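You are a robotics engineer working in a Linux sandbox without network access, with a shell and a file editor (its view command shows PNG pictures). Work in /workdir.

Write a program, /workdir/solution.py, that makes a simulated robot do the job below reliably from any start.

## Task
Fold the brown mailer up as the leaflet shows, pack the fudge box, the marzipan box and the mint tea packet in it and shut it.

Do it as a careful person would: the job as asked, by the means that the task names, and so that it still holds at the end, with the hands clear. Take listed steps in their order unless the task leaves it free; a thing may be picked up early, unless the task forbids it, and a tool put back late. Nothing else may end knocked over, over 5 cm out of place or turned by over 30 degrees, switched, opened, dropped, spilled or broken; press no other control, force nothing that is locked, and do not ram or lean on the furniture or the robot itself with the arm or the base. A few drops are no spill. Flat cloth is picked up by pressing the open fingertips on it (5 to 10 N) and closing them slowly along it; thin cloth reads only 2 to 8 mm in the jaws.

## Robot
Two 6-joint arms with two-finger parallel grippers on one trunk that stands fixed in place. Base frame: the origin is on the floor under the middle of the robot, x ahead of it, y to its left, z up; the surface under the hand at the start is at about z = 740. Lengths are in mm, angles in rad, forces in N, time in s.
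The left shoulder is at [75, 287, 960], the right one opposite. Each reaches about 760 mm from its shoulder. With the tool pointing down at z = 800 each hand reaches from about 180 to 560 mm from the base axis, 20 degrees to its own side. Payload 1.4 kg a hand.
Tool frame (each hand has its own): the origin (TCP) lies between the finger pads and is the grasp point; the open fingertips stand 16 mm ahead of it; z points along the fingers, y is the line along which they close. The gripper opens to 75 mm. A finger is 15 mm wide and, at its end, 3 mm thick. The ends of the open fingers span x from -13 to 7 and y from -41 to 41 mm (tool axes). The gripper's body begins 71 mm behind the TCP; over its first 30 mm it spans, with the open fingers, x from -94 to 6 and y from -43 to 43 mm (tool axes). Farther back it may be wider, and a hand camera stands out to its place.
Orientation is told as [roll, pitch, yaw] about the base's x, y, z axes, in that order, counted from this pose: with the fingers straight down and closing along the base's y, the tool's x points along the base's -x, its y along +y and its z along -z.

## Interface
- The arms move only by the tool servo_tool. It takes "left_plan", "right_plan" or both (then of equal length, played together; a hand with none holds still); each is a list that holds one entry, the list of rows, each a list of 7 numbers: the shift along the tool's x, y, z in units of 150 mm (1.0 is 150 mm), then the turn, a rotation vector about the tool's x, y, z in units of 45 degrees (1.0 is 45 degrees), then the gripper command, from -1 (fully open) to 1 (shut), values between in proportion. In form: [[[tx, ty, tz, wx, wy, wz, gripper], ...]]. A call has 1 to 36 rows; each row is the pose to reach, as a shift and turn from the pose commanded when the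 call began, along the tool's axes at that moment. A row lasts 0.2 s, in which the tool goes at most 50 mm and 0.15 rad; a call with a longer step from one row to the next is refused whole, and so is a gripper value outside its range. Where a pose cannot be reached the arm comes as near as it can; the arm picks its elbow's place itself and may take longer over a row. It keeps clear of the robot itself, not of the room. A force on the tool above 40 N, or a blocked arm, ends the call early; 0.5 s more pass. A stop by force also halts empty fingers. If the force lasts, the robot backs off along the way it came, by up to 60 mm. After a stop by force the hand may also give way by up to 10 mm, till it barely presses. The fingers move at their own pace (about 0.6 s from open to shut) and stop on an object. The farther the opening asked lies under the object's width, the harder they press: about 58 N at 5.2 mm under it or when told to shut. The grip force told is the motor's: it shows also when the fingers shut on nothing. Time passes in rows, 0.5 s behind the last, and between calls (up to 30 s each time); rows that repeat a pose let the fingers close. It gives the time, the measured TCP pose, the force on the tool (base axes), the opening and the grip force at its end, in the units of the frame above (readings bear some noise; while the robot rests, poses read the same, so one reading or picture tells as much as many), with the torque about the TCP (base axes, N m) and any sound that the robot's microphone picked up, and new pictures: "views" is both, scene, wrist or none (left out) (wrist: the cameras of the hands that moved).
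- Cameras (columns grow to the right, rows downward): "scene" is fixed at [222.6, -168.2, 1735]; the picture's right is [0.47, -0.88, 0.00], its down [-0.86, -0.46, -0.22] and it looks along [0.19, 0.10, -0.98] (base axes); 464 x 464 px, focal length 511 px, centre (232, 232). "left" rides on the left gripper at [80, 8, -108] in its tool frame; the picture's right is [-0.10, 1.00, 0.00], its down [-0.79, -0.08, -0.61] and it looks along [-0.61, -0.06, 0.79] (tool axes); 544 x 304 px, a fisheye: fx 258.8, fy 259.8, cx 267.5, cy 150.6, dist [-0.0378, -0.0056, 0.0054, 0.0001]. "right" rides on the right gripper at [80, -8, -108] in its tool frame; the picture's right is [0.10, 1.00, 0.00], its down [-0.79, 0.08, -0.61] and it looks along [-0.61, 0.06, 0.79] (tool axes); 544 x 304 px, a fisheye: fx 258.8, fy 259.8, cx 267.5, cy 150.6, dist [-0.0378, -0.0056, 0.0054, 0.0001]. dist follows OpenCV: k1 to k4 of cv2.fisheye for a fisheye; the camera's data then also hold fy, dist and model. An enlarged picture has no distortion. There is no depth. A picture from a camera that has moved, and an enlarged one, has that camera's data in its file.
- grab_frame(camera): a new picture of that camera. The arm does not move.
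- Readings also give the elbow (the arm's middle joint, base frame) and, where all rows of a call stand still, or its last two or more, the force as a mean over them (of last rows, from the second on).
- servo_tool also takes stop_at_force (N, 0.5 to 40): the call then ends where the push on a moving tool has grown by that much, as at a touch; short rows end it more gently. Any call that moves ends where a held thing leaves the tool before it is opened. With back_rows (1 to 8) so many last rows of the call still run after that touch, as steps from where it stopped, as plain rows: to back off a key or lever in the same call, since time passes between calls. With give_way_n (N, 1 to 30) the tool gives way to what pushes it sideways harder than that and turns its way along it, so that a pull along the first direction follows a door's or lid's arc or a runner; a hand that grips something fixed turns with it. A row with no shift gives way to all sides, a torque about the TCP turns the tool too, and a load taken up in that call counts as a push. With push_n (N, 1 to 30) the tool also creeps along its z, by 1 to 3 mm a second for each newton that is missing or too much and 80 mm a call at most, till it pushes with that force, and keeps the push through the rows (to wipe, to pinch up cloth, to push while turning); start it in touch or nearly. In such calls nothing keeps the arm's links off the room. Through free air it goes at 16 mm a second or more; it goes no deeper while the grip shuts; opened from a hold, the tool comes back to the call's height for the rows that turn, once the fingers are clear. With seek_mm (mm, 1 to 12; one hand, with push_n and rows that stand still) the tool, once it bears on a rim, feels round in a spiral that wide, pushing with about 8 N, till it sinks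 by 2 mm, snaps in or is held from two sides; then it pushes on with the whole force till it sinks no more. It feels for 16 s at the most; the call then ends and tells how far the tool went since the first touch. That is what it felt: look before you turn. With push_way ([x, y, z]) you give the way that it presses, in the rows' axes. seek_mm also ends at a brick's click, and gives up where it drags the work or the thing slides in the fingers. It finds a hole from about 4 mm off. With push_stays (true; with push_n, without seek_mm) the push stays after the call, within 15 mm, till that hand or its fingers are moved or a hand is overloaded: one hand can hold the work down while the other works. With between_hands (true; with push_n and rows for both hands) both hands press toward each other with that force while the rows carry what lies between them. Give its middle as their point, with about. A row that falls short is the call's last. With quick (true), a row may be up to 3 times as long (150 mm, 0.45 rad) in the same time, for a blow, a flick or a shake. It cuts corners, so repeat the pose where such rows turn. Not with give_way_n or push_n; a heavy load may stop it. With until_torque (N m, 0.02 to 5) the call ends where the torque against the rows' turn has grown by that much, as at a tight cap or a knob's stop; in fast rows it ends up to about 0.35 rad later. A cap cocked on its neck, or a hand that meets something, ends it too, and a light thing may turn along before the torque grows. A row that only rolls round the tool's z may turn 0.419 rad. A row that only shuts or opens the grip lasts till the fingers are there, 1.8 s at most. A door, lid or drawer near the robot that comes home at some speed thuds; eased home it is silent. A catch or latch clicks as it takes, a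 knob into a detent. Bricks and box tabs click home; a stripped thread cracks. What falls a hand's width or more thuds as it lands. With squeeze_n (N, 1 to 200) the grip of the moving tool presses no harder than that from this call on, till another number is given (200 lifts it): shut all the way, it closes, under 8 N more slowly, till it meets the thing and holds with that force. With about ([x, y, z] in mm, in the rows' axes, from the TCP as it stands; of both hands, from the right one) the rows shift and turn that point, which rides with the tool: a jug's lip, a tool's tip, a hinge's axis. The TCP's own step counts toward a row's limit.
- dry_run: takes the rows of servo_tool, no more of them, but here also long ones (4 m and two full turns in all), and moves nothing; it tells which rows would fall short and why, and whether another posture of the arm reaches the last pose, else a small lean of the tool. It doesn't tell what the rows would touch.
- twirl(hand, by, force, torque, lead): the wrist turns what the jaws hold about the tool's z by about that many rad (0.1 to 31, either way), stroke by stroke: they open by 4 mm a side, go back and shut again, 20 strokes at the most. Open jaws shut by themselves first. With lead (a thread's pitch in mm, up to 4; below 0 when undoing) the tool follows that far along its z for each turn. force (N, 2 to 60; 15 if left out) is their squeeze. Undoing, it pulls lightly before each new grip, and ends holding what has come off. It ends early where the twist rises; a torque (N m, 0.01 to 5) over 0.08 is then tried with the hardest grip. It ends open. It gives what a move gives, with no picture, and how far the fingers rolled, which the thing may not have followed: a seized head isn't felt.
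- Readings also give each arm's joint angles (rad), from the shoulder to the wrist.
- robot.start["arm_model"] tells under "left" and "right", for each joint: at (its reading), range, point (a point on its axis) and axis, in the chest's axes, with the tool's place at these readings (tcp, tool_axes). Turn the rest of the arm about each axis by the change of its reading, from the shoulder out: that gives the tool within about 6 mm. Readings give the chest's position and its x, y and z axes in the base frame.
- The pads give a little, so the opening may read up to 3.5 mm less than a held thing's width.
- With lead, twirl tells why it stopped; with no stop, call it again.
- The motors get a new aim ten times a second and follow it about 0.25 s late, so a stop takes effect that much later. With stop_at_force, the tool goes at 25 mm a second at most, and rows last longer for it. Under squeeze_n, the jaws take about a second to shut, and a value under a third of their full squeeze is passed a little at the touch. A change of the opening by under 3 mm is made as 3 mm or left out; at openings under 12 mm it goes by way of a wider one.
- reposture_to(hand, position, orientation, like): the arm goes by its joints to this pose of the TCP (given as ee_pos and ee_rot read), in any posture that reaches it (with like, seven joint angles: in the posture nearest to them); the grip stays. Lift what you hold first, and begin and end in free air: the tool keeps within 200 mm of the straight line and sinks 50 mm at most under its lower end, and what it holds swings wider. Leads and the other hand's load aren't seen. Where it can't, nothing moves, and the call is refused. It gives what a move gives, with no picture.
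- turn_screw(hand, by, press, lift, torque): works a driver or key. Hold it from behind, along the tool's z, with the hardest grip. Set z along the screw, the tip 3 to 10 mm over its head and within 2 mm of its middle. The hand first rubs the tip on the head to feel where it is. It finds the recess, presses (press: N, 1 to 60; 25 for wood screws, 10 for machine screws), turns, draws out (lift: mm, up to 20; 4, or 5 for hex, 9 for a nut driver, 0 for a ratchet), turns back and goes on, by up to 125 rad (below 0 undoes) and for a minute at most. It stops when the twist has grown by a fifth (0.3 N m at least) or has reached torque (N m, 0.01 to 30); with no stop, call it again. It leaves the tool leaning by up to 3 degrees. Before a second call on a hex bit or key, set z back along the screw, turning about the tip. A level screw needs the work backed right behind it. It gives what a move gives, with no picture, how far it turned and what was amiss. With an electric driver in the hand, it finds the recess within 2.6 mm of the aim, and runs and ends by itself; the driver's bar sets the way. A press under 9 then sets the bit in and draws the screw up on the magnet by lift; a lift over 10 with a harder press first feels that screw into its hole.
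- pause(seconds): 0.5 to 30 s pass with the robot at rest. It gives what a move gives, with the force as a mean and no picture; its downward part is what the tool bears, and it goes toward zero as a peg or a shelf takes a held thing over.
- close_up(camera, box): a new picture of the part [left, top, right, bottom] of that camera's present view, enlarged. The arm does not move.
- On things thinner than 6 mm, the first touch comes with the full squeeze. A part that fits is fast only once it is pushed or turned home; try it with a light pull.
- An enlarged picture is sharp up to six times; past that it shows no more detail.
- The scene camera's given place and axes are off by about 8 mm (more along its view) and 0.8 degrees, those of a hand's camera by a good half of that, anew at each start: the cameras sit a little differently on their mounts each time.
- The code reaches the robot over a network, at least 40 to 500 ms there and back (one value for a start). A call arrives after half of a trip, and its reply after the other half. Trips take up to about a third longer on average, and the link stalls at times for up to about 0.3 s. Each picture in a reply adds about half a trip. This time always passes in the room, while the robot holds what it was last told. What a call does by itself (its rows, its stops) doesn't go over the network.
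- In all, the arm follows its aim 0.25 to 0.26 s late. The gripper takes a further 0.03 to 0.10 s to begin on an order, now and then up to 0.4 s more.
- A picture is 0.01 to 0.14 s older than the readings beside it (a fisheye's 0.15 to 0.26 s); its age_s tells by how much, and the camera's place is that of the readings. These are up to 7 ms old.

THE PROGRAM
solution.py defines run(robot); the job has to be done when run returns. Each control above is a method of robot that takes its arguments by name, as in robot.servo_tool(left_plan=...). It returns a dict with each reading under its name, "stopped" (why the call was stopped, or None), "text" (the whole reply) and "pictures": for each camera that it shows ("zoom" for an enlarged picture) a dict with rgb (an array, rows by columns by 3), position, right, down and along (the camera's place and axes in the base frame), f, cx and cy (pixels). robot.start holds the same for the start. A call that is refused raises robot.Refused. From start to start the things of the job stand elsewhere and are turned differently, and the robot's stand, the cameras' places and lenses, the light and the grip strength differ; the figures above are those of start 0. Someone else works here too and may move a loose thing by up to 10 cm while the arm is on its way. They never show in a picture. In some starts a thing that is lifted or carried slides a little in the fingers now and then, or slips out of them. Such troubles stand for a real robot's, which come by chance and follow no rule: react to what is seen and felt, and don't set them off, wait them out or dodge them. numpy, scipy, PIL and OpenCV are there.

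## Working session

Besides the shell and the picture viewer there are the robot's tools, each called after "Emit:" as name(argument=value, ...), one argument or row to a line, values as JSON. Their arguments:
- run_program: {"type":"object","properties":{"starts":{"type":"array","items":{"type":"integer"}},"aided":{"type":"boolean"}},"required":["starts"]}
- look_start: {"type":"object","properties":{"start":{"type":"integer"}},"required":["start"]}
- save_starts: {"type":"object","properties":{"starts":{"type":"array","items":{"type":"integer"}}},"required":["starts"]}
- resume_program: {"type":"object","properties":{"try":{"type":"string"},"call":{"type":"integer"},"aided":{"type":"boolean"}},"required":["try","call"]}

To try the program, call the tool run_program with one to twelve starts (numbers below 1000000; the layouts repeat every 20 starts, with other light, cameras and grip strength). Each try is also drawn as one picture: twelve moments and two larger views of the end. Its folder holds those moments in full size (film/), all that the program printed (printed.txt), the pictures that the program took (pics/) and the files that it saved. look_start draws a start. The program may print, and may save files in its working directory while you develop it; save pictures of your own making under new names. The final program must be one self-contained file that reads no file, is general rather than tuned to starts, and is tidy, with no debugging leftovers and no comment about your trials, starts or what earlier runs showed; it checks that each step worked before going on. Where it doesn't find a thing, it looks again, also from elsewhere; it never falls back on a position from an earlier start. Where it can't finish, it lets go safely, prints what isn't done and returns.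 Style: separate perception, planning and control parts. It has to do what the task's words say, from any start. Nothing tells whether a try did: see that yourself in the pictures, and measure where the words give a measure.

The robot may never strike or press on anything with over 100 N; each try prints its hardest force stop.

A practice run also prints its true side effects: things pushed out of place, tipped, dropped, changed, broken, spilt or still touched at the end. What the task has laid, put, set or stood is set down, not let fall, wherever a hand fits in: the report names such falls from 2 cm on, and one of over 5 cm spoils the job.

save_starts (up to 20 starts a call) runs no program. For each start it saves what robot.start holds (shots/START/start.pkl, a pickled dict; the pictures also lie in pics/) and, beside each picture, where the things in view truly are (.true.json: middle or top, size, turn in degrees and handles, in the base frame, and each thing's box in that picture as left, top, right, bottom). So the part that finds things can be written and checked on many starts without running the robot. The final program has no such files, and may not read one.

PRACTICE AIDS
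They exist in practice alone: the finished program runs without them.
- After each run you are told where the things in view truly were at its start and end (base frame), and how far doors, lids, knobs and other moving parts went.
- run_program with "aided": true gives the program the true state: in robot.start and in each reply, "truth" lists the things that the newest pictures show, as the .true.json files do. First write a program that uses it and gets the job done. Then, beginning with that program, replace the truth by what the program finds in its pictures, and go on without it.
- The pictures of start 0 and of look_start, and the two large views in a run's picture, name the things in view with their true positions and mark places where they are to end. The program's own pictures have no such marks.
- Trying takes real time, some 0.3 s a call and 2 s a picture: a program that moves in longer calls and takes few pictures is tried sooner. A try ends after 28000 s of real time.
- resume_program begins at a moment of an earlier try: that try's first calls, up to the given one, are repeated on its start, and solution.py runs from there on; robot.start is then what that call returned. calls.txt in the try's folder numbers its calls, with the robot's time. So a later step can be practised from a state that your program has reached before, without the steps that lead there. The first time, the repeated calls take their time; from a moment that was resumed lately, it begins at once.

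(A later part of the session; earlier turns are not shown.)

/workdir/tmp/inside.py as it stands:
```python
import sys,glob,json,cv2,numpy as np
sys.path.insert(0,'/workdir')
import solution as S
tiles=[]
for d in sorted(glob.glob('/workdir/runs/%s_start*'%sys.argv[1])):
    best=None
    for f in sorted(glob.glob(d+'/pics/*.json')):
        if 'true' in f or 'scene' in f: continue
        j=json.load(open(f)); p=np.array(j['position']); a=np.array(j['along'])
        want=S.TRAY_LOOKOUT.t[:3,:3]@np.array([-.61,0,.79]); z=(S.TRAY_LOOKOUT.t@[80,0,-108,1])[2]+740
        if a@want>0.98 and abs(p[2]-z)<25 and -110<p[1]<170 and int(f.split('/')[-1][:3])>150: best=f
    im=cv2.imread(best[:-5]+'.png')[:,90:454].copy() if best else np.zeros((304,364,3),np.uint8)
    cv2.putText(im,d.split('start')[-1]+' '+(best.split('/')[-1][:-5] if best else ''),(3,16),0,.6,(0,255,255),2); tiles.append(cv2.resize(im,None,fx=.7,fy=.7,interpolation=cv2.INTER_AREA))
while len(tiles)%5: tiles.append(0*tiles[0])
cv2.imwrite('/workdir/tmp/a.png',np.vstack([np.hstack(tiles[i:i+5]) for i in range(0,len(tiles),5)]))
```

Emit:
run_program(
  starts=[109,110,111,112,113,114,115,116,118,119,137],
  aided=false,
)

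```text
start 109: the program ran to its end; ended at 851 s after 322 calls; force stops 0; side effects: none; picture: runs/162_start109/film.png
truly, at the start (base frame, mm): brown mailer middle [409.0, 113.0, 741.0], turned -93.0 degrees; fudge box middle [565.0, 299.0, 749.0], turned -146.0 degrees; brown mailer inside top [413.0, 112.0, 743.0], turned -93.0 degrees; marzipan box middle [415.0, -169.0, 749.0], turned -38.0 degrees; mint tea packet middle [585.0, -213.0, 749.0], turned -86.0 degrees; brown mailer front wall middle [319.0, 118.0, 741.0], turned to 0.0 degrees (shut 90.0, open 0.0); brown mailer left front ear middle [327.0, 234.0, 741.0], turned to -0.0 degrees (shut 90.0, open 0.0); brown mailer left outer wall middle [416.0, 237.0, 741.0], turned to -0.0 degrees (shut 90.0, open 0.0); brown mailer right front ear middle [313.0, 2.0, 741.0], turned to -0.0 degrees (shut 90.0, open 0.0); brown mailer left wall top middle [418.0, 272.0, 741.0], turned to 0.0 degrees (shut 90.0, open 0.0); short slat middle [461.0, -423.0, 770.0], turned -180.0 degrees; long slat middle [461.0, -383.0, 770.0], turned -180.0 degrees; brown mailer left inner wall middle [420.0, 306.0, 741.0], turned to 0.0 degrees (shut 90.0, open 0.0); brown mailer right outer wall middle [401.0, -12.0, 741.0], turned to -0.0 degrees (shut 90.0, open 0.0); short slat middle [461.0, -343.0, 770.0], turned -180.0 degrees; brown mailer back wall middle [499.0, 107.0, 741.0], turned to -0.0 degrees (shut 90.0, open 0.0)
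truly, at the end (base frame, mm): brown mailer middle [357.0, 30.0, 741.0], turned -89.0 degrees; brown mailer left wall top middle [354.0, 120.0, 805.0], turned to 79.1 degrees (shut 90.0, open 0.0); brown mailer right wall top middle [359.0, -60.0, 805.0], turned to 80.5 degrees (shut 90.0, open 0.0); brown mailer left outer wall middle [354.0, 123.0, 773.0], turned to 89.7 degrees (shut 90.0, open 0.0); brown mailer left inner wall middle [355.0, 116.0, 775.0], turned to 100.1 degrees (shut 90.0, open 0.0); brown mailer left lid wing middle [356.0, 109.0, 779.0], turned to 97.0 degrees (shut 90.0, open 0.0); brown mailer right outer wall middle [359.0, -64.0, 773.0], turned to 89.6 degrees (shut 90.0, open 0.0); brown mailer right inner wall middle [359.0, -57.0, 775.0], turned to 98.7 degrees (shut 90.0, open 0.0); long slat middle [461.0, -303.0, 770.0], turned -180.0 degrees; brown mailer lid middle [357.0, 30.0, 802.0], turned to 91.5 degrees (shut 90.0, open 0.0); short slat middle [461.0, -343.0, 770.0], turned -180.0 degrees; brown mailer front wall middle [297.0, 28.0, 773.0], turned to 89.3 degrees (shut 90.0, open 0.0); brown mailer back wall middle [415.0, 31.0, 773.0], turned to 90.8 degrees (shut 90.0, open 0.0); long slat middle [461.0, -383.0, 770.0], turned -180.0 degrees; slat stand middle [461.0, -363.0, 752.0], turned -90.0 degrees; short slat middle [461.0, -423.0, 770.0], turned -180.0 degrees
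truly, parts that move: brown mailer front wall turns from 90 (shut) to 0 (open) degrees: 0 at the start, 0 to 143 on the way, 89.3 at the end; brown mailer left front ear turns from 90 (shut) to 0 (open) degrees: -0 at the start, -14 to 142 on the way, 89.5 at the end; brown mailer left outer wall turns from 90 (shut) to 0 (open) degrees: -0 at the start, -0 to 90.7 on the way, 89.7 at the end; brown mailer right front ear turns from 90 (shut) to 0 (open) degrees: -0 at the start, -14 to 143.9 on the way, 89.5 at the end; brown mailer left wall top turns from 90 (shut) to 0 (open) degrees: 0 at the start, 0 to 80.4 on the way, 79.1 at the end; brown mailer left inner wall turns from 90 (shut) to 0 (open) degrees: 0 at the start, 0 to 111.7 on the way, 100.1 at the end; brown mailer right outer wall turns from 90 (shut) to 0 (open) degrees: -0 at the start, -0 to 90.4 on the way, 89.6 at the end; brown mailer back wall turns from 90 (shut) to 0 (open) degrees: -0 at the start, -0 to 91.2 on the way, 90.8 at the end
The mailer is folded, packed and shut.

start 110: the program ran to its end; ended at 860 s after 313 calls; force stops 0; side effects: none; picture: runs/162_start110/film.png
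truly, at the start (base frame, mm): brown mailer middle [364.0, 125.0, 741.0], turned -120.0 degrees; fudge box middle [589.0, 270.0, 749.0], turned -163.0 degrees; brown mailer inside top [368.0, 123.0, 743.0], turned -120.0 degrees; marzipan box middle [470.0, -220.0, 749.0], turned 108.0 degrees; mint tea packet middle [611.0, -172.0, 749.0], turned 5.0 degrees; brown mailer front wall middle [286.0, 170.0, 741.0], turned to 0.0 degrees (shut 90.0, open 0.0); brown mailer right front ear middle [228.0, 70.0, 741.0], turned to -0.0 degrees (shut 90.0, open 0.0); brown mailer left front ear middle [346.0, 270.0, 741.0], turned to -0.0 degrees (shut 90.0, open 0.0); short slat middle [411.0, -423.0, 770.0], turned -180.0 degrees; long slat middle [411.0, -383.0, 770.0], turned -180.0 degrees; brown mailer right outer wall middle [301.0, 17.0, 741.0], turned to -0.0 degrees (shut 90.0, open 0.0); brown mailer left outer wall middle [427.0, 233.0, 741.0], turned to -0.0 degrees (shut 90.0, open 0.0); short slat middle [411.0, -343.0, 770.0], turned -180.0 degrees; brown mailer back wall middle [442.0, 79.0, 741.0], turned to -0.0 degrees (shut 90.0, open 0.0); slat stand middle [411.0, -363.0, 752.0], turned -90.0 degrees; brown mailer right wall top middle [283.0, -13.0, 741.0], turned to 0.0 degrees (shut 90.0, open 0.0)
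truly, at the end (base frame, mm): brown mailer middle [355.0, 29.0, 741.0], turned -88.0 degrees; brown mailer left wall top middle [351.0, 119.0, 805.0], turned to 78.6 degrees (shut 90.0, open 0.0); brown mailer right wall top middle [358.0, -62.0, 805.0], turned to 80.5 degrees (shut 90.0, open 0.0); brown mailer left outer wall middle [351.0, 122.0, 773.0], turned to 89.7 degrees (shut 90.0, open 0.0); brown mailer left inner wall middle [351.0, 115.0, 775.0], turned to 100.7 degrees (shut 90.0, open 0.0); brown mailer right outer wall middle [358.0, -65.0, 773.0], turned to 89.6 degrees (shut 90.0, open 0.0); brown mailer right inner wall middle [358.0, -58.0, 775.0], turned to 98.7 degrees (shut 90.0, open 0.0); brown mailer right lid wing middle [359.0, -50.0, 779.0], turned to 98.4 degrees (shut 90.0, open 0.0); long slat middle [411.0, -303.0, 770.0], turned -180.0 degrees; short slat middle [411.0, -343.0, 770.0], turned -180.0 degrees; brown mailer lid middle [355.0, 29.0, 802.0], turned to 91.5 degrees (shut 90.0, open 0.0); brown mailer front wall middle [295.0, 26.0, 773.0], turned to 89.3 degrees (shut 90.0, open 0.0); long slat middle [411.0, -383.0, 770.0], turned -180.0 degrees; slat stand middle [411.0, -363.0, 752.0], turned -90.0 degrees; brown mailer back wall middle [413.0, 31.0, 773.0], turned to 90.8 degrees (shut 90.0, open 0.0); short slat middle [411.0, -423.0, 770.0], turned -180.0 degrees
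truly, parts that move: brown mailer front wall turns from 90 (shut) to 0 (open) degrees: 0 at the start, 0 to 143.5 on the way, 89.3 at the end; brown mailer right front ear turns from 90 (shut) to 0 (open) degrees: -0 at the start, -15.1 to 140.8 on the way, 89.5 at the end; brown mailer left front ear turns from 90 (shut) to 0 (open) degrees: -0 at the start, -15.1 to 144.8 on the way, 89.5 at the end; brown mailer right outer wall turns from 90 (shut) to 0 (open) degrees: -0 at the start, -0 to 90.4 on the way, 89.6 at the end; brown mailer left outer wall turns from 90 (shut) to 0 (open) degrees: -0 at the start, -0 to 90.8 on the way, 89.7 at the end; brown mailer back wall turns from 90 (shut) to 0 (open) degrees: -0 at the start, -0 to 91.2 on the way, 90.8 at the end; brown mailer right wall top turns from 90 (shut) to 0 (open) degrees: 0 at the start, 0 to 98.6 on the way, 80.5 at the end; brown mailer right inner wall turns from 90 (shut) to 0 (open) degrees: 0 at the start, 0 to 111 on the way, 98.7 at the end
The mailer is folded, packed and shut.

start 111: the program ran to its end; ended at 831 s after 313 calls; force stops 0; side effects: none; picture: runs/162_start111/film.png
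truly, at the start (base frame, mm): brown mailer middle [304.0, 7.0, 741.0], turned -108.0 degrees; fudge box middle [536.0, 249.0, 749.0], turned 174.0 degrees; brown mailer inside top [308.0, 6.0, 743.0], turned -108.0 degrees; marzipan box middle [294.0, -283.0, 749.0], turned 28.0 degrees; mint tea packet middle [545.0, -217.0, 749.0], turned 127.0 degrees; brown mailer right wall top middle [255.0, -145.0, 741.0], turned to 0.0 degrees (shut 90.0, open 0.0); brown mailer right inner wall middle [244.0, -178.0, 741.0], turned to 0.0 degrees (shut 90.0, open 0.0); brown mailer right outer wall middle [266.0, -112.0, 741.0], turned to -0.0 degrees (shut 90.0, open 0.0); brown mailer right back ear middle [353.0, -131.0, 741.0], turned to 0.0 degrees (shut 90.0, open 0.0); brown mailer left outer wall middle [343.0, 126.0, 741.0], turned to -0.0 degrees (shut 90.0, open 0.0); brown mailer left wall top middle [353.0, 159.0, 741.0], turned to 0.0 degrees (shut 90.0, open 0.0); brown mailer left front ear middle [255.0, 145.0, 741.0], turned to -0.0 degrees (shut 90.0, open 0.0); brown mailer left inner wall middle [364.0, 191.0, 741.0], turned to 0.0 degrees (shut 90.0, open 0.0); brown mailer right front ear middle [184.0, -76.0, 741.0], turned to -0.0 degrees (shut 90.0, open 0.0); brown mailer left back ear middle [425.0, 90.0, 741.0], turned to 0.0 degrees (shut 90.0, open 0.0); brown mailer front wall middle [218.0, 34.0, 741.0], turned to 0.0 degrees (shut 90.0, open 0.0)
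truly, at the end (base frame, mm): brown mailer middle [352.0, 27.0, 741.0], turned -86.0 degrees; brown mailer left wall top middle [346.0, 117.0, 805.0], turned to 81.9 degrees (shut 90.0, open 0.0); brown mailer right wall top middle [357.0, -63.0, 805.0], turned to 81.0 degrees (shut 90.0, open 0.0); brown mailer left outer wall middle [346.0, 120.0, 773.0], turned to 89.6 degrees (shut 90.0, open 0.0); brown mailer right outer wall middle [358.0, -67.0, 773.0], turned to 89.6 degrees (shut 90.0, open 0.0); brown mailer left inner wall middle [347.0, 113.0, 774.0], turned to 97.4 degrees (shut 90.0, open 0.0); brown mailer right inner wall middle [357.0, -60.0, 775.0], turned to 98.3 degrees (shut 90.0, open 0.0); brown mailer right lid wing middle [357.0, -52.0, 779.0], turned to 96.8 degrees (shut 90.0, open 0.0); long slat middle [361.0, -353.0, 770.0], turned -180.0 degrees; brown mailer lid middle [352.0, 27.0, 802.0], turned to 91.2 degrees (shut 90.0, open 0.0); short slat middle [361.0, -393.0, 770.0], turned -180.0 degrees; brown mailer front wall middle [293.0, 23.0, 773.0], turned to 89.2 degrees (shut 90.0, open 0.0); brown mailer back wall middle [410.0, 30.0, 773.0], turned to 91.1 degrees (shut 90.0, open 0.0); thumb screw middle [351.0, 481.0, 779.0], turned -90.0 degrees; slat stand middle [361.0, -413.0, 752.0], turned -90.0 degrees; long slat middle [361.0, -433.0, 770.0], turned -180.0 degrees
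truly, parts that move: brown mailer right wall top turns from 90 (shut) to 0 (open) degrees: 0 at the start, 0 to 96.9 on the way, 81 at the end; brown mailer right inner wall turns from 90 (shut) to 0 (open) degrees: 0 at the start, 0 to 107.1 on the way, 98.3 at the end; brown mailer right outer wall turns from 90 (shut) to 0 (open) degrees: -0 at the start, -0 to 90.4 on the way, 89.6 at the end; brown mailer right back ear turns from 90 (shut) to 0 (open) degrees: 0 at the start, 0 to 154.1 on the way, 89.5 at the end; brown mailer left outer wall turns from 90 (shut) to 0 (open) degrees: -0 at the start, -0 to 90.6 on the way, 89.6 at the end; brown mailer left wall top turns from 90 (shut) to 0 (open) degrees: 0 at the start, 0 to 84.2 on the way, 81.9 at the end; brown mailer left front ear turns from 90 (shut) to 0 (open) degrees: -0 at the start, -14.8 to 141.8 on the way, 89.5 at the end; brown mailer left inner wall turns from 90 (shut) to 0 (open) degrees: 0 at the start, 0 to 110.4 on the way, 97.4 at the end
The mailer is folded, packed and shut.

start 112: the program ran to its end; ended at 991 s after 345 calls; force stops 0; side effects: none; picture: runs/162_start112/film.png
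truly, at the start (base frame, mm): brown mailer middle [315.0, 97.0, 741.0], turned -89.0 degrees; fudge box middle [535.0, 305.0, 749.0], turned -120.0 degrees; brown mailer inside top [319.0, 97.0, 743.0], turned -89.0 degrees; marzipan box middle [308.0, -214.0, 749.0], turned 102.0 degrees; mint tea packet middle [496.0, -128.0, 749.0], turned -164.0 degrees; brown mailer left outer wall middle [313.0, 222.0, 741.0], turned to -0.0 degrees (shut 90.0, open 0.0); brown mailer left back ear middle [402.0, 215.0, 741.0], turned to 0.0 degrees (shut 90.0, open 0.0); brown mailer left wall top middle [312.0, 257.0, 741.0], turned to 0.0 degrees (shut 90.0, open 0.0); brown mailer left inner wall middle [312.0, 291.0, 741.0], turned to 0.0 degrees (shut 90.0, open 0.0); brown mailer back wall middle [406.0, 99.0, 741.0], turned to -0.0 degrees (shut 90.0, open 0.0); brown mailer left front ear middle [224.0, 211.0, 741.0], turned to -0.0 degrees (shut 90.0, open 0.0); brown mailer right inner wall middle [319.0, -97.0, 741.0], turned to 0.0 degrees (shut 90.0, open 0.0); brown mailer right wall top middle [318.0, -63.0, 741.0], turned to 0.0 degrees (shut 90.0, open 0.0); brown mailer right front ear middle [228.0, -21.0, 741.0], turned to -0.0 degrees (shut 90.0, open 0.0); brown mailer right outer wall middle [318.0, -28.0, 741.0], turned to -0.0 degrees (shut 90.0, open 0.0); brown mailer left lid wing middle [494.0, 206.0, 741.0], turned to 0.0 degrees (shut 90.0, open 0.0)
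truly, at the end (base frame, mm): brown mailer middle [355.0, 29.0, 741.0], turned -89.0 degrees; brown mailer left wall top middle [354.0, 119.0, 805.0], turned to 79.8 degrees (shut 90.0, open 0.0); brown mailer right wall top middle [357.0, -61.0, 805.0], turned to 80.4 degrees (shut 90.0, open 0.0); brown mailer left outer wall middle [354.0, 122.0, 773.0], turned to 89.6 degrees (shut 90.0, open 0.0); brown mailer right outer wall middle [357.0, -65.0, 773.0], turned to 89.6 degrees (shut 90.0, open 0.0); brown mailer left inner wall middle [354.0, 115.0, 775.0], turned to 99.4 degrees (shut 90.0, open 0.0); brown mailer right inner wall middle [357.0, -58.0, 775.0], turned to 98.8 degrees (shut 90.0, open 0.0); long slat middle [411.0, -303.0, 770.0], turned -180.0 degrees; short slat middle [411.0, -343.0, 770.0], turned -180.0 degrees; brown mailer lid middle [356.0, 29.0, 802.0], turned to 91.5 degrees (shut 90.0, open 0.0); brown mailer front wall middle [296.0, 28.0, 773.0], turned to 89.3 degrees (shut 90.0, open 0.0); brown mailer tuck flap middle [299.0, 28.0, 772.0], turned to 88.1 degrees (shut 90.0, open 0.0); long slat middle [411.0, -383.0, 770.0], turned -180.0 degrees; slat stand middle [411.0, -363.0, 752.0], turned -90.0 degrees; brown mailer back wall middle [414.0, 30.0, 773.0], turned to 90.8 degrees (shut 90.0, open 0.0); short slat middle [411.0, -423.0, 770.0], turned -180.0 degrees
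truly, parts that move: brown mailer left outer wall turns from 90 (shut) to 0 (open) degrees: -0 at the start, -0 to 90.4 on the way, 89.6 at the end; brown mailer left back ear turns from 90 (shut) to 0 (open) degrees: 0 at the start, 0 to 150.1 on the way, 89.5 at the end; brown mailer left wall top turns from 90 (shut) to 0 (open) degrees: 0 at the start, 0 to 89.3 on the way, 79.8 at the end; brown mailer left inner wall turns from 90 (shut) to 0 (open) degrees: 0 at the start, 0 to 111.1 on the way, 99.4 at the end; brown mailer back wall turns from 90 (shut) to 0 (open) degrees: -0 at the start, -0 to 91.2 on the way, 90.8 at the end; brown mailer left front ear turns from 90 (shut) to 0 (open) degrees: -0 at the start, -16 to 145 on the way, 89.5 at the end; brown mailer right inner wall turns from 90 (shut) to 0 (open) degrees: 0 at the start, 0 to 106.1 on the way, 98.8 at the end; brown mailer right wall top turns from 90 (shut) to 0 (open) degrees: 0 at the start, 0 to 98.4 on the way, 80.4 at the end
The mailer is folded, packed and shut.

start 113: the program ran to its end; ended at 874 s after 323 calls; force stops 0; side effects: none; picture: runs/162_start113/film.png
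truly, at the start (base frame, mm): brown mailer middle [328.0, 97.0, 741.0], turned -97.0 degrees; fudge box middle [485.0, 295.0, 749.0], turned 16.0 degrees; brown mailer inside top [332.0, 97.0, 743.0], turned -97.0 degrees; marzipan box middle [394.0, -239.0, 749.0], turned -155.0 degrees; mint tea packet middle [445.0, -133.0, 749.0], turned 156.0 degrees; brown mailer right inner wall middle [305.0, -96.0, 741.0], turned to 0.0 degrees (shut 90.0, open 0.0); brown mailer right wall top middle [309.0, -62.0, 741.0], turned to 0.0 degrees (shut 90.0, open 0.0); brown mailer right outer wall middle [313.0, -27.0, 741.0], turned to -0.0 degrees (shut 90.0, open 0.0); brown mailer right back ear middle [402.0, -29.0, 741.0], turned to 0.0 degrees (shut 90.0, open 0.0); brown mailer front wall middle [238.0, 108.0, 741.0], turned to 0.0 degrees (shut 90.0, open 0.0); brown mailer right front ear middle [225.0, -8.0, 741.0], turned to -0.0 degrees (shut 90.0, open 0.0); long slat middle [361.0, -303.0, 770.0], turned -180.0 degrees; brown mailer left outer wall middle [343.0, 221.0, 741.0], turned to -0.0 degrees (shut 90.0, open 0.0); brown mailer left front ear middle [253.0, 223.0, 741.0], turned to -0.0 degrees (shut 90.0, open 0.0); brown mailer back wall middle [418.0, 86.0, 741.0], turned to -0.0 degrees (shut 90.0, open 0.0); brown mailer left wall top middle [347.0, 256.0, 741.0], turned to 0.0 degrees (shut 90.0, open 0.0)
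truly, at the end (base frame, mm): brown mailer middle [344.0, 28.0, 741.0], turned -87.0 degrees; brown mailer left wall top middle [339.0, 118.0, 805.0], turned to 84.3 degrees (shut 90.0, open 0.0); brown mailer right wall top middle [349.0, -62.0, 805.0], turned to 80.7 degrees (shut 90.0, open 0.0); brown mailer left outer wall middle [339.0, 121.0, 773.0], turned to 89.6 degrees (shut 90.0, open 0.0); long slat middle [361.0, -303.0, 770.0], turned 180.0 degrees; brown mailer right outer wall middle [349.0, -65.0, 773.0], turned to 89.6 degrees (shut 90.0, open 0.0); brown mailer left inner wall middle [340.0, 114.0, 774.0], turned to 95.0 degrees (shut 90.0, open 0.0); brown mailer right inner wall middle [349.0, -58.0, 775.0], turned to 98.5 degrees (shut 90.0, open 0.0); brown mailer right lid wing middle [349.0, -51.0, 779.0], turned to 97.3 degrees (shut 90.0, open 0.0); short slat middle [361.0, -343.0, 770.0], turned 180.0 degrees; brown mailer lid middle [345.0, 28.0, 802.0], turned to 91.4 degrees (shut 90.0, open 0.0); long slat middle [361.0, -383.0, 770.0], turned 180.0 degrees; slat stand middle [361.0, -363.0, 752.0], turned -90.0 degrees; brown mailer front wall middle [285.0, 25.0, 773.0], turned to 89.3 degrees (shut 90.0, open 0.0); short slat middle [361.0, -423.0, 770.0], turned 180.0 degrees; thumb screw middle [351.0, 531.0, 779.0], turned -90.0 degrees
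truly, parts that move: brown mailer right inner wall turns from 90 (shut) to 0 (open) degrees: 0 at the start, 0 to 107.3 on the way, 98.5 at the end; brown mailer right wall top turns from 90 (shut) to 0 (open) degrees: 0 at the start, 0 to 98.4 on the way, 80.7 at the end; brown mailer right outer wall turns from 90 (shut) to 0 (open) degrees: -0 at the start, -0 to 90.4 on the way, 89.6 at the end; brown mailer right back ear turns from 90 (shut) to 0 (open) degrees: 0 at the start, 0 to 150.1 on the way, 89.5 at the end; brown mailer front wall turns from 90 (shut) to 0 (open) degrees: 0 at the start, 0 to 142.9 on the way, 89.3 at the end; brown mailer right front ear turns from 90 (shut) to 0 (open) degrees: -0 at the start, -13.9 to 141.2 on the way, 89.5 at the end; brown mailer left outer wall turns from 90 (shut) to 0 (open) degrees: -0 at the start, -0 to 90.8 on the way, 89.6 at the end; brown mailer left front ear turns from 90 (shut) to 0 (open) degrees: -0 at the start, -13.9 to 142.1 on the way, 89.5 at the end
The mailer is folded, packed and shut.

start 114: the program ran to its end; ended at 868 s after 306 calls; force stops 0; side effects: none; picture: runs/162_start114/film.png
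truly, at the start (base frame, mm): brown mailer middle [377.0, 0.0, 741.0], turned -91.0 degrees; fudge box middle [493.0, 189.0, 749.0], turned -62.0 degrees; brown mailer inside top [381.0, 0.0, 743.0], turned -91.0 degrees; marzipan box middle [529.0, -185.0, 749.0], turned 147.0 degrees; mint tea packet middle [635.0, -224.0, 749.0], turned 154.0 degrees; short slat middle [411.0, -523.0, 770.0], turned -180.0 degrees; brown mailer left front ear middle [290.0, 118.0, 741.0], turned to -0.0 degrees (shut 90.0, open 0.0); long slat middle [411.0, -483.0, 770.0], turned -180.0 degrees; brown mailer left outer wall middle [379.0, 125.0, 741.0], turned to -0.0 degrees (shut 90.0, open 0.0); brown mailer left wall top middle [380.0, 160.0, 741.0], turned to 0.0 degrees (shut 90.0, open 0.0); short slat middle [411.0, -443.0, 770.0], turned -180.0 degrees; brown mailer left inner wall middle [381.0, 194.0, 741.0], turned to 0.0 degrees (shut 90.0, open 0.0); brown mailer front wall middle [287.0, 2.0, 741.0], turned to 0.0 degrees (shut 90.0, open 0.0); slat stand middle [411.0, -463.0, 752.0], turned -90.0 degrees; long slat middle [411.0, -403.0, 770.0], turned -180.0 degrees; brown mailer left back ear middle [468.0, 114.0, 741.0], turned to 0.0 degrees (shut 90.0, open 0.0)
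truly, at the end (base frame, mm): brown mailer middle [350.0, 25.0, 741.0], turned -89.0 degrees; brown mailer right wall top middle [352.0, -65.0, 805.0], turned to 78.6 degrees (shut 90.0, open 0.0); brown mailer left wall top middle [348.0, 115.0, 805.0], turned to 80.7 degrees (shut 90.0, open 0.0); brown mailer right outer wall middle [352.0, -68.0, 773.0], turned to 89.7 degrees (shut 90.0, open 0.0); brown mailer left outer wall middle [348.0, 119.0, 773.0], turned to 89.6 degrees (shut 90.0, open 0.0); brown mailer right inner wall middle [352.0, -61.0, 775.0], turned to 100.6 degrees (shut 90.0, open 0.0); brown mailer left inner wall middle [348.0, 111.0, 775.0], turned to 98.6 degrees (shut 90.0, open 0.0); brown mailer lid middle [351.0, 25.0, 802.0], turned to 91.5 degrees (shut 90.0, open 0.0); waste strainer middle [311.0, 431.0, 765.0], turned -90.0 degrees; thumb screw middle [401.0, 431.0, 779.0], turned -90.0 degrees; brown mailer front wall middle [291.0, 24.0, 773.0], turned to 89.3 degrees (shut 90.0, open 0.0); long slat middle [411.0, -403.0, 770.0], turned -180.0 degrees; waste cover middle [491.0, 431.0, 765.0], turned -90.0 degrees; short slat middle [411.0, -443.0, 770.0], turned -180.0 degrees; waste bowl middle [311.0, 521.0, 780.0], turned -90.0 degrees; waste gasket middle [401.0, 521.0, 765.0], turned -90.0 degrees
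truly, parts that move: brown mailer left front ear turns from 90 (shut) to 0 (open) degrees: -0 at the start, -13.8 to 143 on the way, 89.5 at the end; brown mailer left outer wall turns from 90 (shut) to 0 (open) degrees: -0 at the start, -0 to 90.4 on the way, 89.6 at the end; brown mailer left wall top turns from 90 (shut) to 0 (open) degrees: 0 at the start, 0 to 92.1 on the way, 80.7 at the end; brown mailer left inner wall turns from 90 (shut) to 0 (open) degrees: 0 at the start, 0 to 107.4 on the way, 98.6 at the end; brown mailer front wall turns from 90 (shut) to 0 (open) degrees: 0 at the start, 0 to 142.9 on the way, 89.3 at the end; brown mailer left back ear turns from 90 (shut) to 0 (open) degrees: 0 at the start, 0 to 149 on the way, 89.5 at the end; brown mailer right inner wall turns from 90 (shut) to 0 (open) degrees: 0 at the start, 0 to 112.4 on the way, 100.6 at the end; brown mailer right wall top turns from 90 (shut) to 0 (open) degrees: 0 at the start, 0 to 80 on the way, 78.6 at the end
The mailer is folded, packed and shut.

start 115: the program ran to its end; ended at 998 s after 317 calls; force stops 0; side effects: none; picture: runs/162_start115/film.png
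truly, at the start (base frame, mm): brown mailer middle [287.0, 115.0, 741.0], turned -102.0 degrees; fudge box middle [471.0, 314.0, 749.0], turned -77.0 degrees; brown mailer inside top [291.0, 114.0, 743.0], turned -102.0 degrees; marzipan box middle [359.0, -109.0, 749.0], turned -67.0 degrees; mint tea packet middle [455.0, -166.0, 749.0], turned -180.0 degrees; brown mailer left outer wall middle [313.0, 237.0, 741.0], turned to -0.0 degrees (shut 90.0, open 0.0); brown mailer left wall top middle [320.0, 271.0, 741.0], turned to 0.0 degrees (shut 90.0, open 0.0); brown mailer left inner wall middle [327.0, 305.0, 741.0], turned to 0.0 degrees (shut 90.0, open 0.0); brown mailer right inner wall middle [248.0, -75.0, 741.0], turned to 0.0 degrees (shut 90.0, open 0.0); brown mailer right back ear middle [351.0, -17.0, 741.0], turned to 0.0 degrees (shut 90.0, open 0.0); brown mailer left back ear middle [398.0, 210.0, 741.0], turned to 0.0 degrees (shut 90.0, open 0.0); brown mailer right wall top middle [255.0, -42.0, 741.0], turned to 0.0 degrees (shut 90.0, open 0.0); brown mailer left front ear middle [224.0, 247.0, 741.0], turned to -0.0 degrees (shut 90.0, open 0.0); brown mailer right outer wall middle [262.0, -7.0, 741.0], turned to -0.0 degrees (shut 90.0, open 0.0); brown mailer right lid wing middle [442.0, -25.0, 741.0], turned to 0.0 degrees (shut 90.0, open 0.0); brown mailer back wall middle [376.0, 96.0, 741.0], turned to -0.0 degrees (shut 90.0, open 0.0)
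truly, at the end (base frame, mm): brown mailer middle [351.0, 31.0, 741.0], turned -89.0 degrees; brown mailer left wall top middle [350.0, 121.0, 805.0], turned to 79.2 degrees (shut 90.0, open 0.0); brown mailer right wall top middle [352.0, -60.0, 805.0], turned to 81.5 degrees (shut 90.0, open 0.0); brown mailer left outer wall middle [350.0, 124.0, 773.0], turned to 89.7 degrees (shut 90.0, open 0.0); brown mailer left inner wall middle [350.0, 117.0, 775.0], turned to 100.0 degrees (shut 90.0, open 0.0); brown mailer right outer wall middle [352.0, -63.0, 773.0], turned to 89.6 degrees (shut 90.0, open 0.0); long slat middle [361.0, -303.0, 770.0], turned -180.0 degrees; brown mailer right inner wall middle [352.0, -56.0, 775.0], turned to 97.8 degrees (shut 90.0, open 0.0); brown mailer right lid wing middle [353.0, -48.0, 779.0], turned to 97.6 degrees (shut 90.0, open 0.0); short slat middle [361.0, -343.0, 770.0], turned -180.0 degrees; brown mailer lid middle [351.0, 31.0, 802.0], turned to 91.5 degrees (shut 90.0, open 0.0); long slat middle [361.0, -383.0, 770.0], turned -180.0 degrees; slat stand middle [361.0, -363.0, 752.0], turned -90.0 degrees; brown mailer front wall middle [291.0, 30.0, 773.0], turned to 89.4 degrees (shut 90.0, open 0.0); brown mailer tuck flap middle [295.0, 30.0, 772.0], turned to 88.1 degrees (shut 90.0, open 0.0); brown mailer back wall middle [409.0, 31.0, 773.0], turned to 90.8 degrees (shut 90.0, open 0.0)
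truly, parts that move: brown mailer left outer wall turns from 90 (shut) to 0 (open) degrees: -0 at the start, -0 to 90.5 on the way, 89.7 at the end; brown mailer left wall top turns from 90 (shut) to 0 (open) degrees: 0 at the start, 0 to 82.1 on the way, 79.2 at the end; brown mailer left inner wall turns from 90 (shut) to 0 (open) degrees: 0 at the start, 0 to 111.3 on the way, 100 at the end; brown mailer right inner wall turns from 90 (shut) to 0 (open) degrees: 0 at the start, 0 to 106.2 on the way, 97.8 at the end; brown mailer right back ear turns from 90 (shut) to 0 (open) degrees: 0 at the start, 0 to 158.1 on the way, 89.5 at the end; brown mailer left back ear turns from 90 (shut) to 0 (open) degrees: 0 at the start, 0 to 150.9 on the way, 89.5 at the end; brown mailer right wall top turns from 90 (shut) to 0 (open) degrees: 0 at the start, 0 to 98.2 on the way, 81.5 at the end; brown mailer left front ear turns from 90 (shut) to 0 (open) degrees: -0 at the start, -13.8 to 145.8 on the way, 89.5 at the end
The mailer is folded, packed and shut.

start 116: the program ran to its end; ended at 860 s after 323 calls; force stops 0; side effects: none; picture: runs/162_start116/film.png
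truly, at the start (base frame, mm): brown mailer middle [295.0, 8.0, 741.0], turned -90.0 degrees; fudge box middle [430.0, 204.0, 749.0], turned -57.0 degrees; brown mailer inside top [299.0, 8.0, 743.0], turned -90.0 degrees; marzipan box middle [438.0, -231.0, 749.0], turned 13.0 degrees; mint tea packet middle [538.0, -221.0, 749.0], turned -44.0 degrees; brown mailer left outer wall middle [296.0, 133.0, 741.0], turned to -0.0 degrees (shut 90.0, open 0.0); brown mailer left back ear middle [385.0, 123.0, 741.0], turned to 0.0 degrees (shut 90.0, open 0.0); brown mailer left wall top middle [296.0, 167.0, 741.0], turned to 0.0 degrees (shut 90.0, open 0.0); brown mailer back wall middle [386.0, 7.0, 741.0], turned to -0.0 degrees (shut 90.0, open 0.0); brown mailer left inner wall middle [296.0, 202.0, 741.0], turned to 0.0 degrees (shut 90.0, open 0.0); brown mailer left front ear middle [207.0, 124.0, 741.0], turned to -0.0 degrees (shut 90.0, open 0.0); brown mailer right wall top middle [294.0, -152.0, 741.0], turned to 0.0 degrees (shut 90.0, open 0.0); brown mailer right outer wall middle [295.0, -117.0, 741.0], turned to -0.0 degrees (shut 90.0, open 0.0); brown mailer right inner wall middle [294.0, -187.0, 741.0], turned to 0.0 degrees (shut 90.0, open 0.0); brown mailer front wall middle [205.0, 8.0, 741.0], turned to 0.0 degrees (shut 90.0, open 0.0); brown mailer right back ear middle [384.0, -109.0, 741.0], turned to 0.0 degrees (shut 90.0, open 0.0)
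truly, at the end (base frame, mm): brown mailer middle [356.0, 28.0, 741.0], turned -88.0 degrees; brown mailer left wall top middle [353.0, 118.0, 805.0], turned to 80.3 degrees (shut 90.0, open 0.0); brown mailer right wall top middle [359.0, -63.0, 805.0], turned to 83.0 degrees (shut 90.0, open 0.0); brown mailer left outer wall middle [353.0, 121.0, 773.0], turned to 89.6 degrees (shut 90.0, open 0.0); brown mailer right outer wall middle [359.0, -66.0, 773.0], turned to 89.6 degrees (shut 90.0, open 0.0); brown mailer left inner wall middle [353.0, 114.0, 775.0], turned to 99.0 degrees (shut 90.0, open 0.0); brown mailer right inner wall middle [359.0, -59.0, 774.0], turned to 96.3 degrees (shut 90.0, open 0.0); brown mailer right lid wing middle [360.0, -52.0, 779.0], turned to 96.6 degrees (shut 90.0, open 0.0); thumb screw middle [351.0, 431.0, 779.0], turned -90.0 degrees; brown mailer lid middle [357.0, 28.0, 802.0], turned to 91.5 degrees (shut 90.0, open 0.0); waste strainer middle [261.0, 431.0, 765.0], turned -90.0 degrees; brown mailer front wall middle [297.0, 25.0, 773.0], turned to 89.3 degrees (shut 90.0, open 0.0); brown mailer tuck flap middle [300.0, 26.0, 772.0], turned to 88.1 degrees (shut 90.0, open 0.0); long slat middle [361.0, -403.0, 770.0], turned -180.0 degrees; waste cover middle [441.0, 431.0, 765.0], turned -90.0 degrees; brown mailer back wall middle [414.0, 30.0, 773.0], turned to 90.8 degrees (shut 90.0, open 0.0)
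truly, parts that move: brown mailer left outer wall turns from 90 (shut) to 0 (open) degrees: -0 at the start, -0 to 90.4 on the way, 89.6 at the end; brown mailer left back ear turns from 90 (shut) to 0 (open) degrees: 0 at the start, 0 to 152.7 on the way, 89.5 at the end; brown mailer left wall top turns from 90 (shut) to 0 (open) degrees: 0 at the start, 0 to 92.1 on the way, 80.3 at the end; brown mailer back wall turns from 90 (shut) to 0 (open) degrees: -0 at the start, -0 to 91.2 on the way, 90.8 at the end; brown mailer left inner wall turns from 90 (shut) to 0 (open) degrees: 0 at the start, 0 to 107.9 on the way, 99 at the end; brown mailer left front ear turns from 90 (shut) to 0 (open) degrees: -0 at the start, -13.9 to 142.5 on the way, 89.5 at the end; brown mailer right wall top turns from 90 (shut) to 0 (open) degrees: 0 at the start, 0 to 84.5 on the way, 83 at the end; brown mailer right outer wall turns from 90 (shut) to 0 (open) degrees: -0 at the start, -0 to 90.6 on the way, 89.6 at the end
The mailer is folded, packed and shut.

start 118: the program ran to its end; ended at 907 s after 329 calls; force stops 0; side effects: none; picture: runs/162_start118/film.png
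truly, at the start (base frame, mm): brown mailer middle [300.0, 17.0, 741.0], turned -105.0 degrees; fudge box middle [450.0, 346.0, 749.0], turned 5.0 degrees; brown mailer inside top [304.0, 16.0, 743.0], turned -105.0 degrees; marzipan box middle [438.0, -219.0, 749.0], turned 7.0 degrees; mint tea packet middle [623.0, -167.0, 749.0], turned -157.0 degrees; brown mailer left wall top middle [341.0, 171.0, 741.0], turned to 0.0 degrees (shut 90.0, open 0.0); brown mailer left inner wall middle [350.0, 204.0, 741.0], turned to 0.0 degrees (shut 90.0, open 0.0); brown mailer left outer wall middle [332.0, 138.0, 741.0], turned to -0.0 degrees (shut 90.0, open 0.0); brown mailer left back ear middle [416.0, 106.0, 741.0], turned to 0.0 degrees (shut 90.0, open 0.0); brown mailer left front ear middle [244.0, 152.0, 741.0], turned to -0.0 degrees (shut 90.0, open 0.0); brown mailer left lid wing middle [501.0, 72.0, 741.0], turned to 0.0 degrees (shut 90.0, open 0.0); brown mailer back wall middle [388.0, -6.0, 741.0], turned to -0.0 degrees (shut 90.0, open 0.0); short slat middle [411.0, -423.0, 770.0], turned -180.0 degrees; brown mailer front wall middle [213.0, 40.0, 741.0], turned to 0.0 degrees (shut 90.0, open 0.0); long slat middle [411.0, -383.0, 770.0], turned -180.0 degrees; short slat middle [411.0, -343.0, 770.0], turned -180.0 degrees
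truly, at the end (base frame, mm): brown mailer middle [361.0, 29.0, 741.0], turned -89.0 degrees; brown mailer left wall top middle [359.0, 119.0, 805.0], turned to 79.4 degrees (shut 90.0, open 0.0); brown mailer right wall top middle [363.0, -61.0, 805.0], turned to 80.7 degrees (shut 90.0, open 0.0); brown mailer left outer wall middle [359.0, 122.0, 773.0], turned to 89.7 degrees (shut 90.0, open 0.0); brown mailer left inner wall middle [359.0, 115.0, 775.0], turned to 99.8 degrees (shut 90.0, open 0.0); brown mailer right outer wall middle [363.0, -65.0, 773.0], turned to 89.6 degrees (shut 90.0, open 0.0); brown mailer right inner wall middle [362.0, -58.0, 775.0], turned to 98.6 degrees (shut 90.0, open 0.0); long slat middle [411.0, -303.0, 770.0], turned -180.0 degrees; short slat middle [411.0, -343.0, 770.0], turned -180.0 degrees; brown mailer lid middle [361.0, 29.0, 802.0], turned to 91.5 degrees (shut 90.0, open 0.0); long slat middle [411.0, -383.0, 770.0], turned -180.0 degrees; brown mailer front wall middle [301.0, 27.0, 773.0], turned to 89.3 degrees (shut 90.0, open 0.0); brown mailer tuck flap middle [304.0, 28.0, 772.0], turned to 88.1 degrees (shut 90.0, open 0.0); slat stand middle [411.0, -363.0, 752.0], turned -90.0 degrees; brown mailer back wall middle [419.0, 30.0, 773.0], turned to 90.8 degrees (shut 90.0, open 0.0); short slat middle [411.0, -423.0, 770.0], turned -180.0 degrees
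truly, parts that move: brown mailer left wall top turns from 90 (shut) to 0 (open) degrees: 0 at the start, 0 to 83.9 on the way, 79.4 at the end; brown mailer left inner wall turns from 90 (shut) to 0 (open) degrees: 0 at the start, 0 to 110.4 on the way, 99.8 at the end; brown mailer left outer wall turns from 90 (shut) to 0 (open) degrees: -0 at the start, -0 to 91 on the way, 89.7 at the end; brown mailer left back ear turns from 90 (shut) to 0 (open) degrees: 0 at the start, 0 to 154.1 on the way, 89.5 at the end; brown mailer left front ear turns from 90 (shut) to 0 (open) degrees: -0 at the start, -15.1 to 148.7 on the way, 89.5 at the end; brown mailer left lid wing turns from 90 (shut) to 0 (open) degrees: 0 at the start, 0 to 165.5 on the way, 97.1 at the end; brown mailer back wall turns from 90 (shut) to 0 (open) degrees: -0 at the start, -0 to 91.2 on the way, 90.8 at the end; brown mailer front wall turns from 90 (shut) to 0 (open) degrees: 0 at the start, 0 to 143.5 on the way, 89.3 at the end
The mailer is folded, packed and shut.

start 119: the program ran to its end; ended at 929 s after 316 calls; force stops 0; side effects: none; picture: runs/162_start119/film.png
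truly, at the start (base frame, mm): brown mailer middle [313.0, 92.0, 741.0], turned -63.0 degrees; fudge box middle [516.0, 329.0, 749.0], turned 91.0 degrees; brown mailer inside top [317.0, 94.0, 743.0], turned -63.0 degrees; marzipan box middle [465.0, -176.0, 749.0], turned 3.0 degrees; mint tea packet middle [355.0, -215.0, 749.0], turned -143.0 degrees; brown mailer left back ear middle [339.0, 237.0, 741.0], turned to 0.0 degrees (shut 90.0, open 0.0); brown mailer right front ear middle [287.0, -52.0, 741.0], turned to -0.0 degrees (shut 90.0, open 0.0); brown mailer right wall top middle [387.0, -50.0, 741.0], turned to 0.0 degrees (shut 90.0, open 0.0); brown mailer right outer wall middle [371.0, -19.0, 741.0], turned to -0.0 degrees (shut 90.0, open 0.0); brown mailer right inner wall middle [403.0, -80.0, 741.0], turned to 0.0 degrees (shut 90.0, open 0.0); brown mailer left outer wall middle [256.0, 203.0, 741.0], turned to -0.0 degrees (shut 90.0, open 0.0); brown mailer back wall middle [394.0, 134.0, 741.0], turned to -0.0 degrees (shut 90.0, open 0.0); brown mailer left wall top middle [240.0, 234.0, 741.0], turned to 0.0 degrees (shut 90.0, open 0.0); brown mailer left lid wing middle [425.0, 269.0, 741.0], turned to 0.0 degrees (shut 90.0, open 0.0); brown mailer left inner wall middle [224.0, 265.0, 741.0], turned to 0.0 degrees (shut 90.0, open 0.0); brown mailer lid middle [473.0, 175.0, 741.0], turned to -0.0 degrees (shut 90.0, open 0.0)
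truly, at the end (base frame, mm): brown mailer middle [355.0, 29.0, 741.0], turned -89.0 degrees; brown mailer left wall top middle [353.0, 119.0, 805.0], turned to 81.2 degrees (shut 90.0, open 0.0); brown mailer right wall top middle [356.0, -61.0, 805.0], turned to 80.9 degrees (shut 90.0, open 0.0); brown mailer left outer wall middle [353.0, 122.0, 773.0], turned to 89.6 degrees (shut 90.0, open 0.0); long slat middle [361.0, -303.0, 770.0], turned -180.0 degrees; brown mailer right outer wall middle [356.0, -65.0, 773.0], turned to 89.6 degrees (shut 90.0, open 0.0); brown mailer left inner wall middle [354.0, 115.0, 775.0], turned to 98.1 degrees (shut 90.0, open 0.0); brown mailer right inner wall middle [356.0, -58.0, 775.0], turned to 98.4 degrees (shut 90.0, open 0.0); short slat middle [361.0, -343.0, 770.0], turned -180.0 degrees; brown mailer lid middle [355.0, 29.0, 802.0], turned to 91.5 degrees (shut 90.0, open 0.0); long slat middle [361.0, -383.0, 770.0], turned -180.0 degrees; slat stand middle [361.0, -363.0, 752.0], turned -90.0 degrees; brown mailer front wall middle [295.0, 28.0, 773.0], turned to 89.3 degrees (shut 90.0, open 0.0); short slat middle [361.0, -423.0, 770.0], turned -180.0 degrees; thumb screw middle [351.0, 531.0, 779.0], turned -90.0 degrees; waste strainer middle [261.0, 531.0, 765.0], turned -90.0 degrees
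truly, parts that move: brown mailer left back ear turns from 90 (shut) to 0 (open) degrees: 0 at the start, 0 to 153.8 on the way, 89.5 at the end; brown mailer right front ear turns from 90 (shut) to 0 (open) degrees: -0 at the start, -14.9 to 141.7 on the way, 89.5 at the end; brown mailer right wall top turns from 90 (shut) to 0 (open) degrees: 0 at the start, 0 to 98.8 on the way, 80.9 at the end; brown mailer right outer wall turns from 90 (shut) to 0 (open) degrees: -0 at the start, -0 to 90.4 on the way, 89.6 at the end; brown mailer right inner wall turns from 90 (shut) to 0 (open) degrees: 0 at the start, 0 to 106.3 on the way, 98.4 at the end; brown mailer left outer wall turns from 90 (shut) to 0 (open) degrees: -0 at the start, -0 to 91 on the way, 89.6 at the end; brown mailer back wall turns from 90 (shut) to 0 (open) degrees: -0 at the start, -0 to 91.2 on the way, 90.8 at the end; brown mailer left wall top turns from 90 (shut) to 0 (open) degrees: 0 at the start, 0 to 90 on the way, 81.2 at the end
The mailer is folded, packed and shut.

start 137: the program ran to its end; ended at 837 s after 310 calls; force stops 0; side effects: none; picture: runs/162_start137/film.png
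truly, at the start (base frame, mm): brown mailer middle [408.0, -32.0, 741.0], turned -55.0 degrees; fudge box middle [329.0, 350.0, 749.0], turned 2.0 degrees; brown mailer inside top [411.0, -29.0, 743.0], turned -55.0 degrees; marzipan box middle [629.0, -128.0, 749.0], turned 79.0 degrees; mint tea packet middle [623.0, -234.0, 749.0], turned -176.0 degrees; brown mailer left inner wall middle [297.0, 128.0, 741.0], turned to 0.0 degrees (shut 90.0, open 0.0); brown mailer left back ear middle [414.0, 115.0, 741.0], turned to 0.0 degrees (shut 90.0, open 0.0); brown mailer left wall top middle [316.0, 99.0, 741.0], turned to 0.0 degrees (shut 90.0, open 0.0); brown mailer left outer wall middle [336.0, 71.0, 741.0], turned to -0.0 degrees (shut 90.0, open 0.0); brown mailer left lid wing middle [495.0, 158.0, 741.0], turned to 0.0 degrees (shut 90.0, open 0.0); brown mailer front wall middle [334.0, -83.0, 741.0], turned to 0.0 degrees (shut 90.0, open 0.0); brown mailer left front ear middle [268.0, 13.0, 741.0], turned to -0.0 degrees (shut 90.0, open 0.0); brown mailer right front ear middle [401.0, -178.0, 741.0], turned to -0.0 degrees (shut 90.0, open 0.0); brown mailer back wall middle [482.0, 20.0, 741.0], turned to -0.0 degrees (shut 90.0, open 0.0); long slat middle [411.0, -303.0, 770.0], turned -180.0 degrees; brown mailer lid middle [555.0, 71.0, 741.0], turned to -0.0 degrees (shut 90.0, open 0.0)
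truly, at the end (base frame, mm): brown mailer middle [348.0, 30.0, 741.0], turned -88.0 degrees; brown mailer left wall top middle [345.0, 120.0, 805.0], turned to 82.0 degrees (shut 90.0, open 0.0); brown mailer right wall top middle [351.0, -60.0, 805.0], turned to 80.7 degrees (shut 90.0, open 0.0); brown mailer left outer wall middle [345.0, 124.0, 773.0], turned to 89.6 degrees (shut 90.0, open 0.0); brown mailer right outer wall middle [351.0, -63.0, 773.0], turned to 89.6 degrees (shut 90.0, open 0.0); brown mailer left inner wall middle [346.0, 117.0, 774.0], turned to 97.3 degrees (shut 90.0, open 0.0); brown mailer right inner wall middle [351.0, -56.0, 775.0], turned to 98.6 degrees (shut 90.0, open 0.0); brown mailer right lid wing middle [351.0, -49.0, 779.0], turned to 97.1 degrees (shut 90.0, open 0.0); long slat middle [411.0, -303.0, 770.0], turned -180.0 degrees; short slat middle [411.0, -343.0, 770.0], turned -180.0 degrees; brown mailer lid middle [349.0, 30.0, 802.0], turned to 91.5 degrees (shut 90.0, open 0.0); brown mailer front wall middle [289.0, 29.0, 773.0], turned to 89.3 degrees (shut 90.0, open 0.0); brown mailer tuck flap middle [292.0, 29.0, 772.0], turned to 88.1 degrees (shut 90.0, open 0.0); long slat middle [411.0, -383.0, 770.0], turned -180.0 degrees; slat stand middle [411.0, -363.0, 752.0], turned -90.0 degrees; short slat middle [411.0, -423.0, 770.0], turned -180.0 degrees
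truly, parts that move: brown mailer left inner wall turns from 90 (shut) to 0 (open) degrees: 0 at the start, 0 to 110.5 on the way, 97.3 at the end; brown mailer left back ear turns from 90 (shut) to 0 (open) degrees: 0 at the start, 0 to 151.7 on the way, 89.5 at the end; brown mailer left wall top turns from 90 (shut) to 0 (open) degrees: 0 at the start, 0 to 83.4 on the way, 82 at the end; brown mailer left outer wall turns from 90 (shut) to 0 (open) degrees: -0 at the start, -0 to 91.5 on the way, 89.6 at the end; brown mailer left lid wing turns from 90 (shut) to 0 (open) degrees: 0 at the start, 0 to 166.5 on the way, 97.6 at the end; brown mailer front wall turns from 90 (shut) to 0 (open) degrees: 0 at the start, 0 to 143.6 on the way, 89.3 at the end; brown mailer left front ear turns from 90 (shut) to 0 (open) degrees: -0 at the start, -15.9 to 144 on the way, 89.5 at the end; brown mailer right front ear turns from 90 (shut) to 0 (open) degrees: -0 at the start, -15.9 to 142.5 on the way, 89.5 at the end
The mailer is folded, packed and shut.
```

```bash
cd /workdir; python3 tmp/inside.py 162; python3 - <<'E'
import cv2,glob,numpy as np
t=[]
for d in sorted(glob.glob('/workdir/runs/162_start*')):
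    im=cv2.resize(cv2.imread(sorted(glob.glob(d+'/film/*.png'))[-1])[:,120:520],None,fx=.55,fy=.55,interpolation=cv2.INTER_AREA); cv2.putText(im,d[-3:],(3,14),0,.5,(0,0,255),2); t.append(im)
t.append(0*t[0]); cv2.imwrite('/workdir/tmp/b.png',np.vstack([np.hstack(t[:6]),np.hstack(t[6:])]))
E
cat runs/162_start*/printed.txt | sort | uniq -c; cmp solution.py runs/162_start137/solution.py && echo "same as tested"; grep -nE "open\(|pickle|truth|aided|import |print\(|TODO|debug" solution.py | cut -c1-130; grep -n "#" solution.py | grep -v -- "------" 
```

```text
     11 The mailer is folded, packed and shut.
same as tested
6:import re
8:import cv2
9:import numpy as np
10:from scipy import ndimage
11:from scipy.spatial.transform import Rotation
1200:def footprint(name, place, margin=0.0):
1220:    return any(overlapping(footprint(name, place, 8), area) for area in areas)
1226:    others = [footprint(other, place, 12) for other, place in items.items() if other != name]
1230:             and not any(overlapping(footprint(name, spot, 12), other) for other in others)
1231:             and ground.share_free(footprint(name, spot, (4, 22))) > 0.97]
1663:            print(f"{what}: {trouble}")
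1718:        self.sight.ground.add([footprint(*item) for item in self.sight.items.items()])
1976:            print(f"rolling the {hand} wall: {trouble}")
2079:        corners = apply(inverse(self.frame), footprint(name, place))
2270:            print(f"The hands could not be drawn back: {trouble}")
2293:            print(f"Giving up ({trouble}). Not done: " + ", ".join(what for what, _ in steps[index:]))
2296:    print("The mailer is folded, packed and shut.")
101:# Mailer axes: u towards the lid, v to the left, z up from the table. Panels are given as they lie flat.
875:# Keys are planned in the mailer's axes for the left hand and the left side. The right hand gets their mirror image.
1714:    # -- room to work
1735:    # -- ears, back wall and front wall
1870:    # -- side walls
1984:    # -- the items
2166:    # -- flap, wings and lid
```

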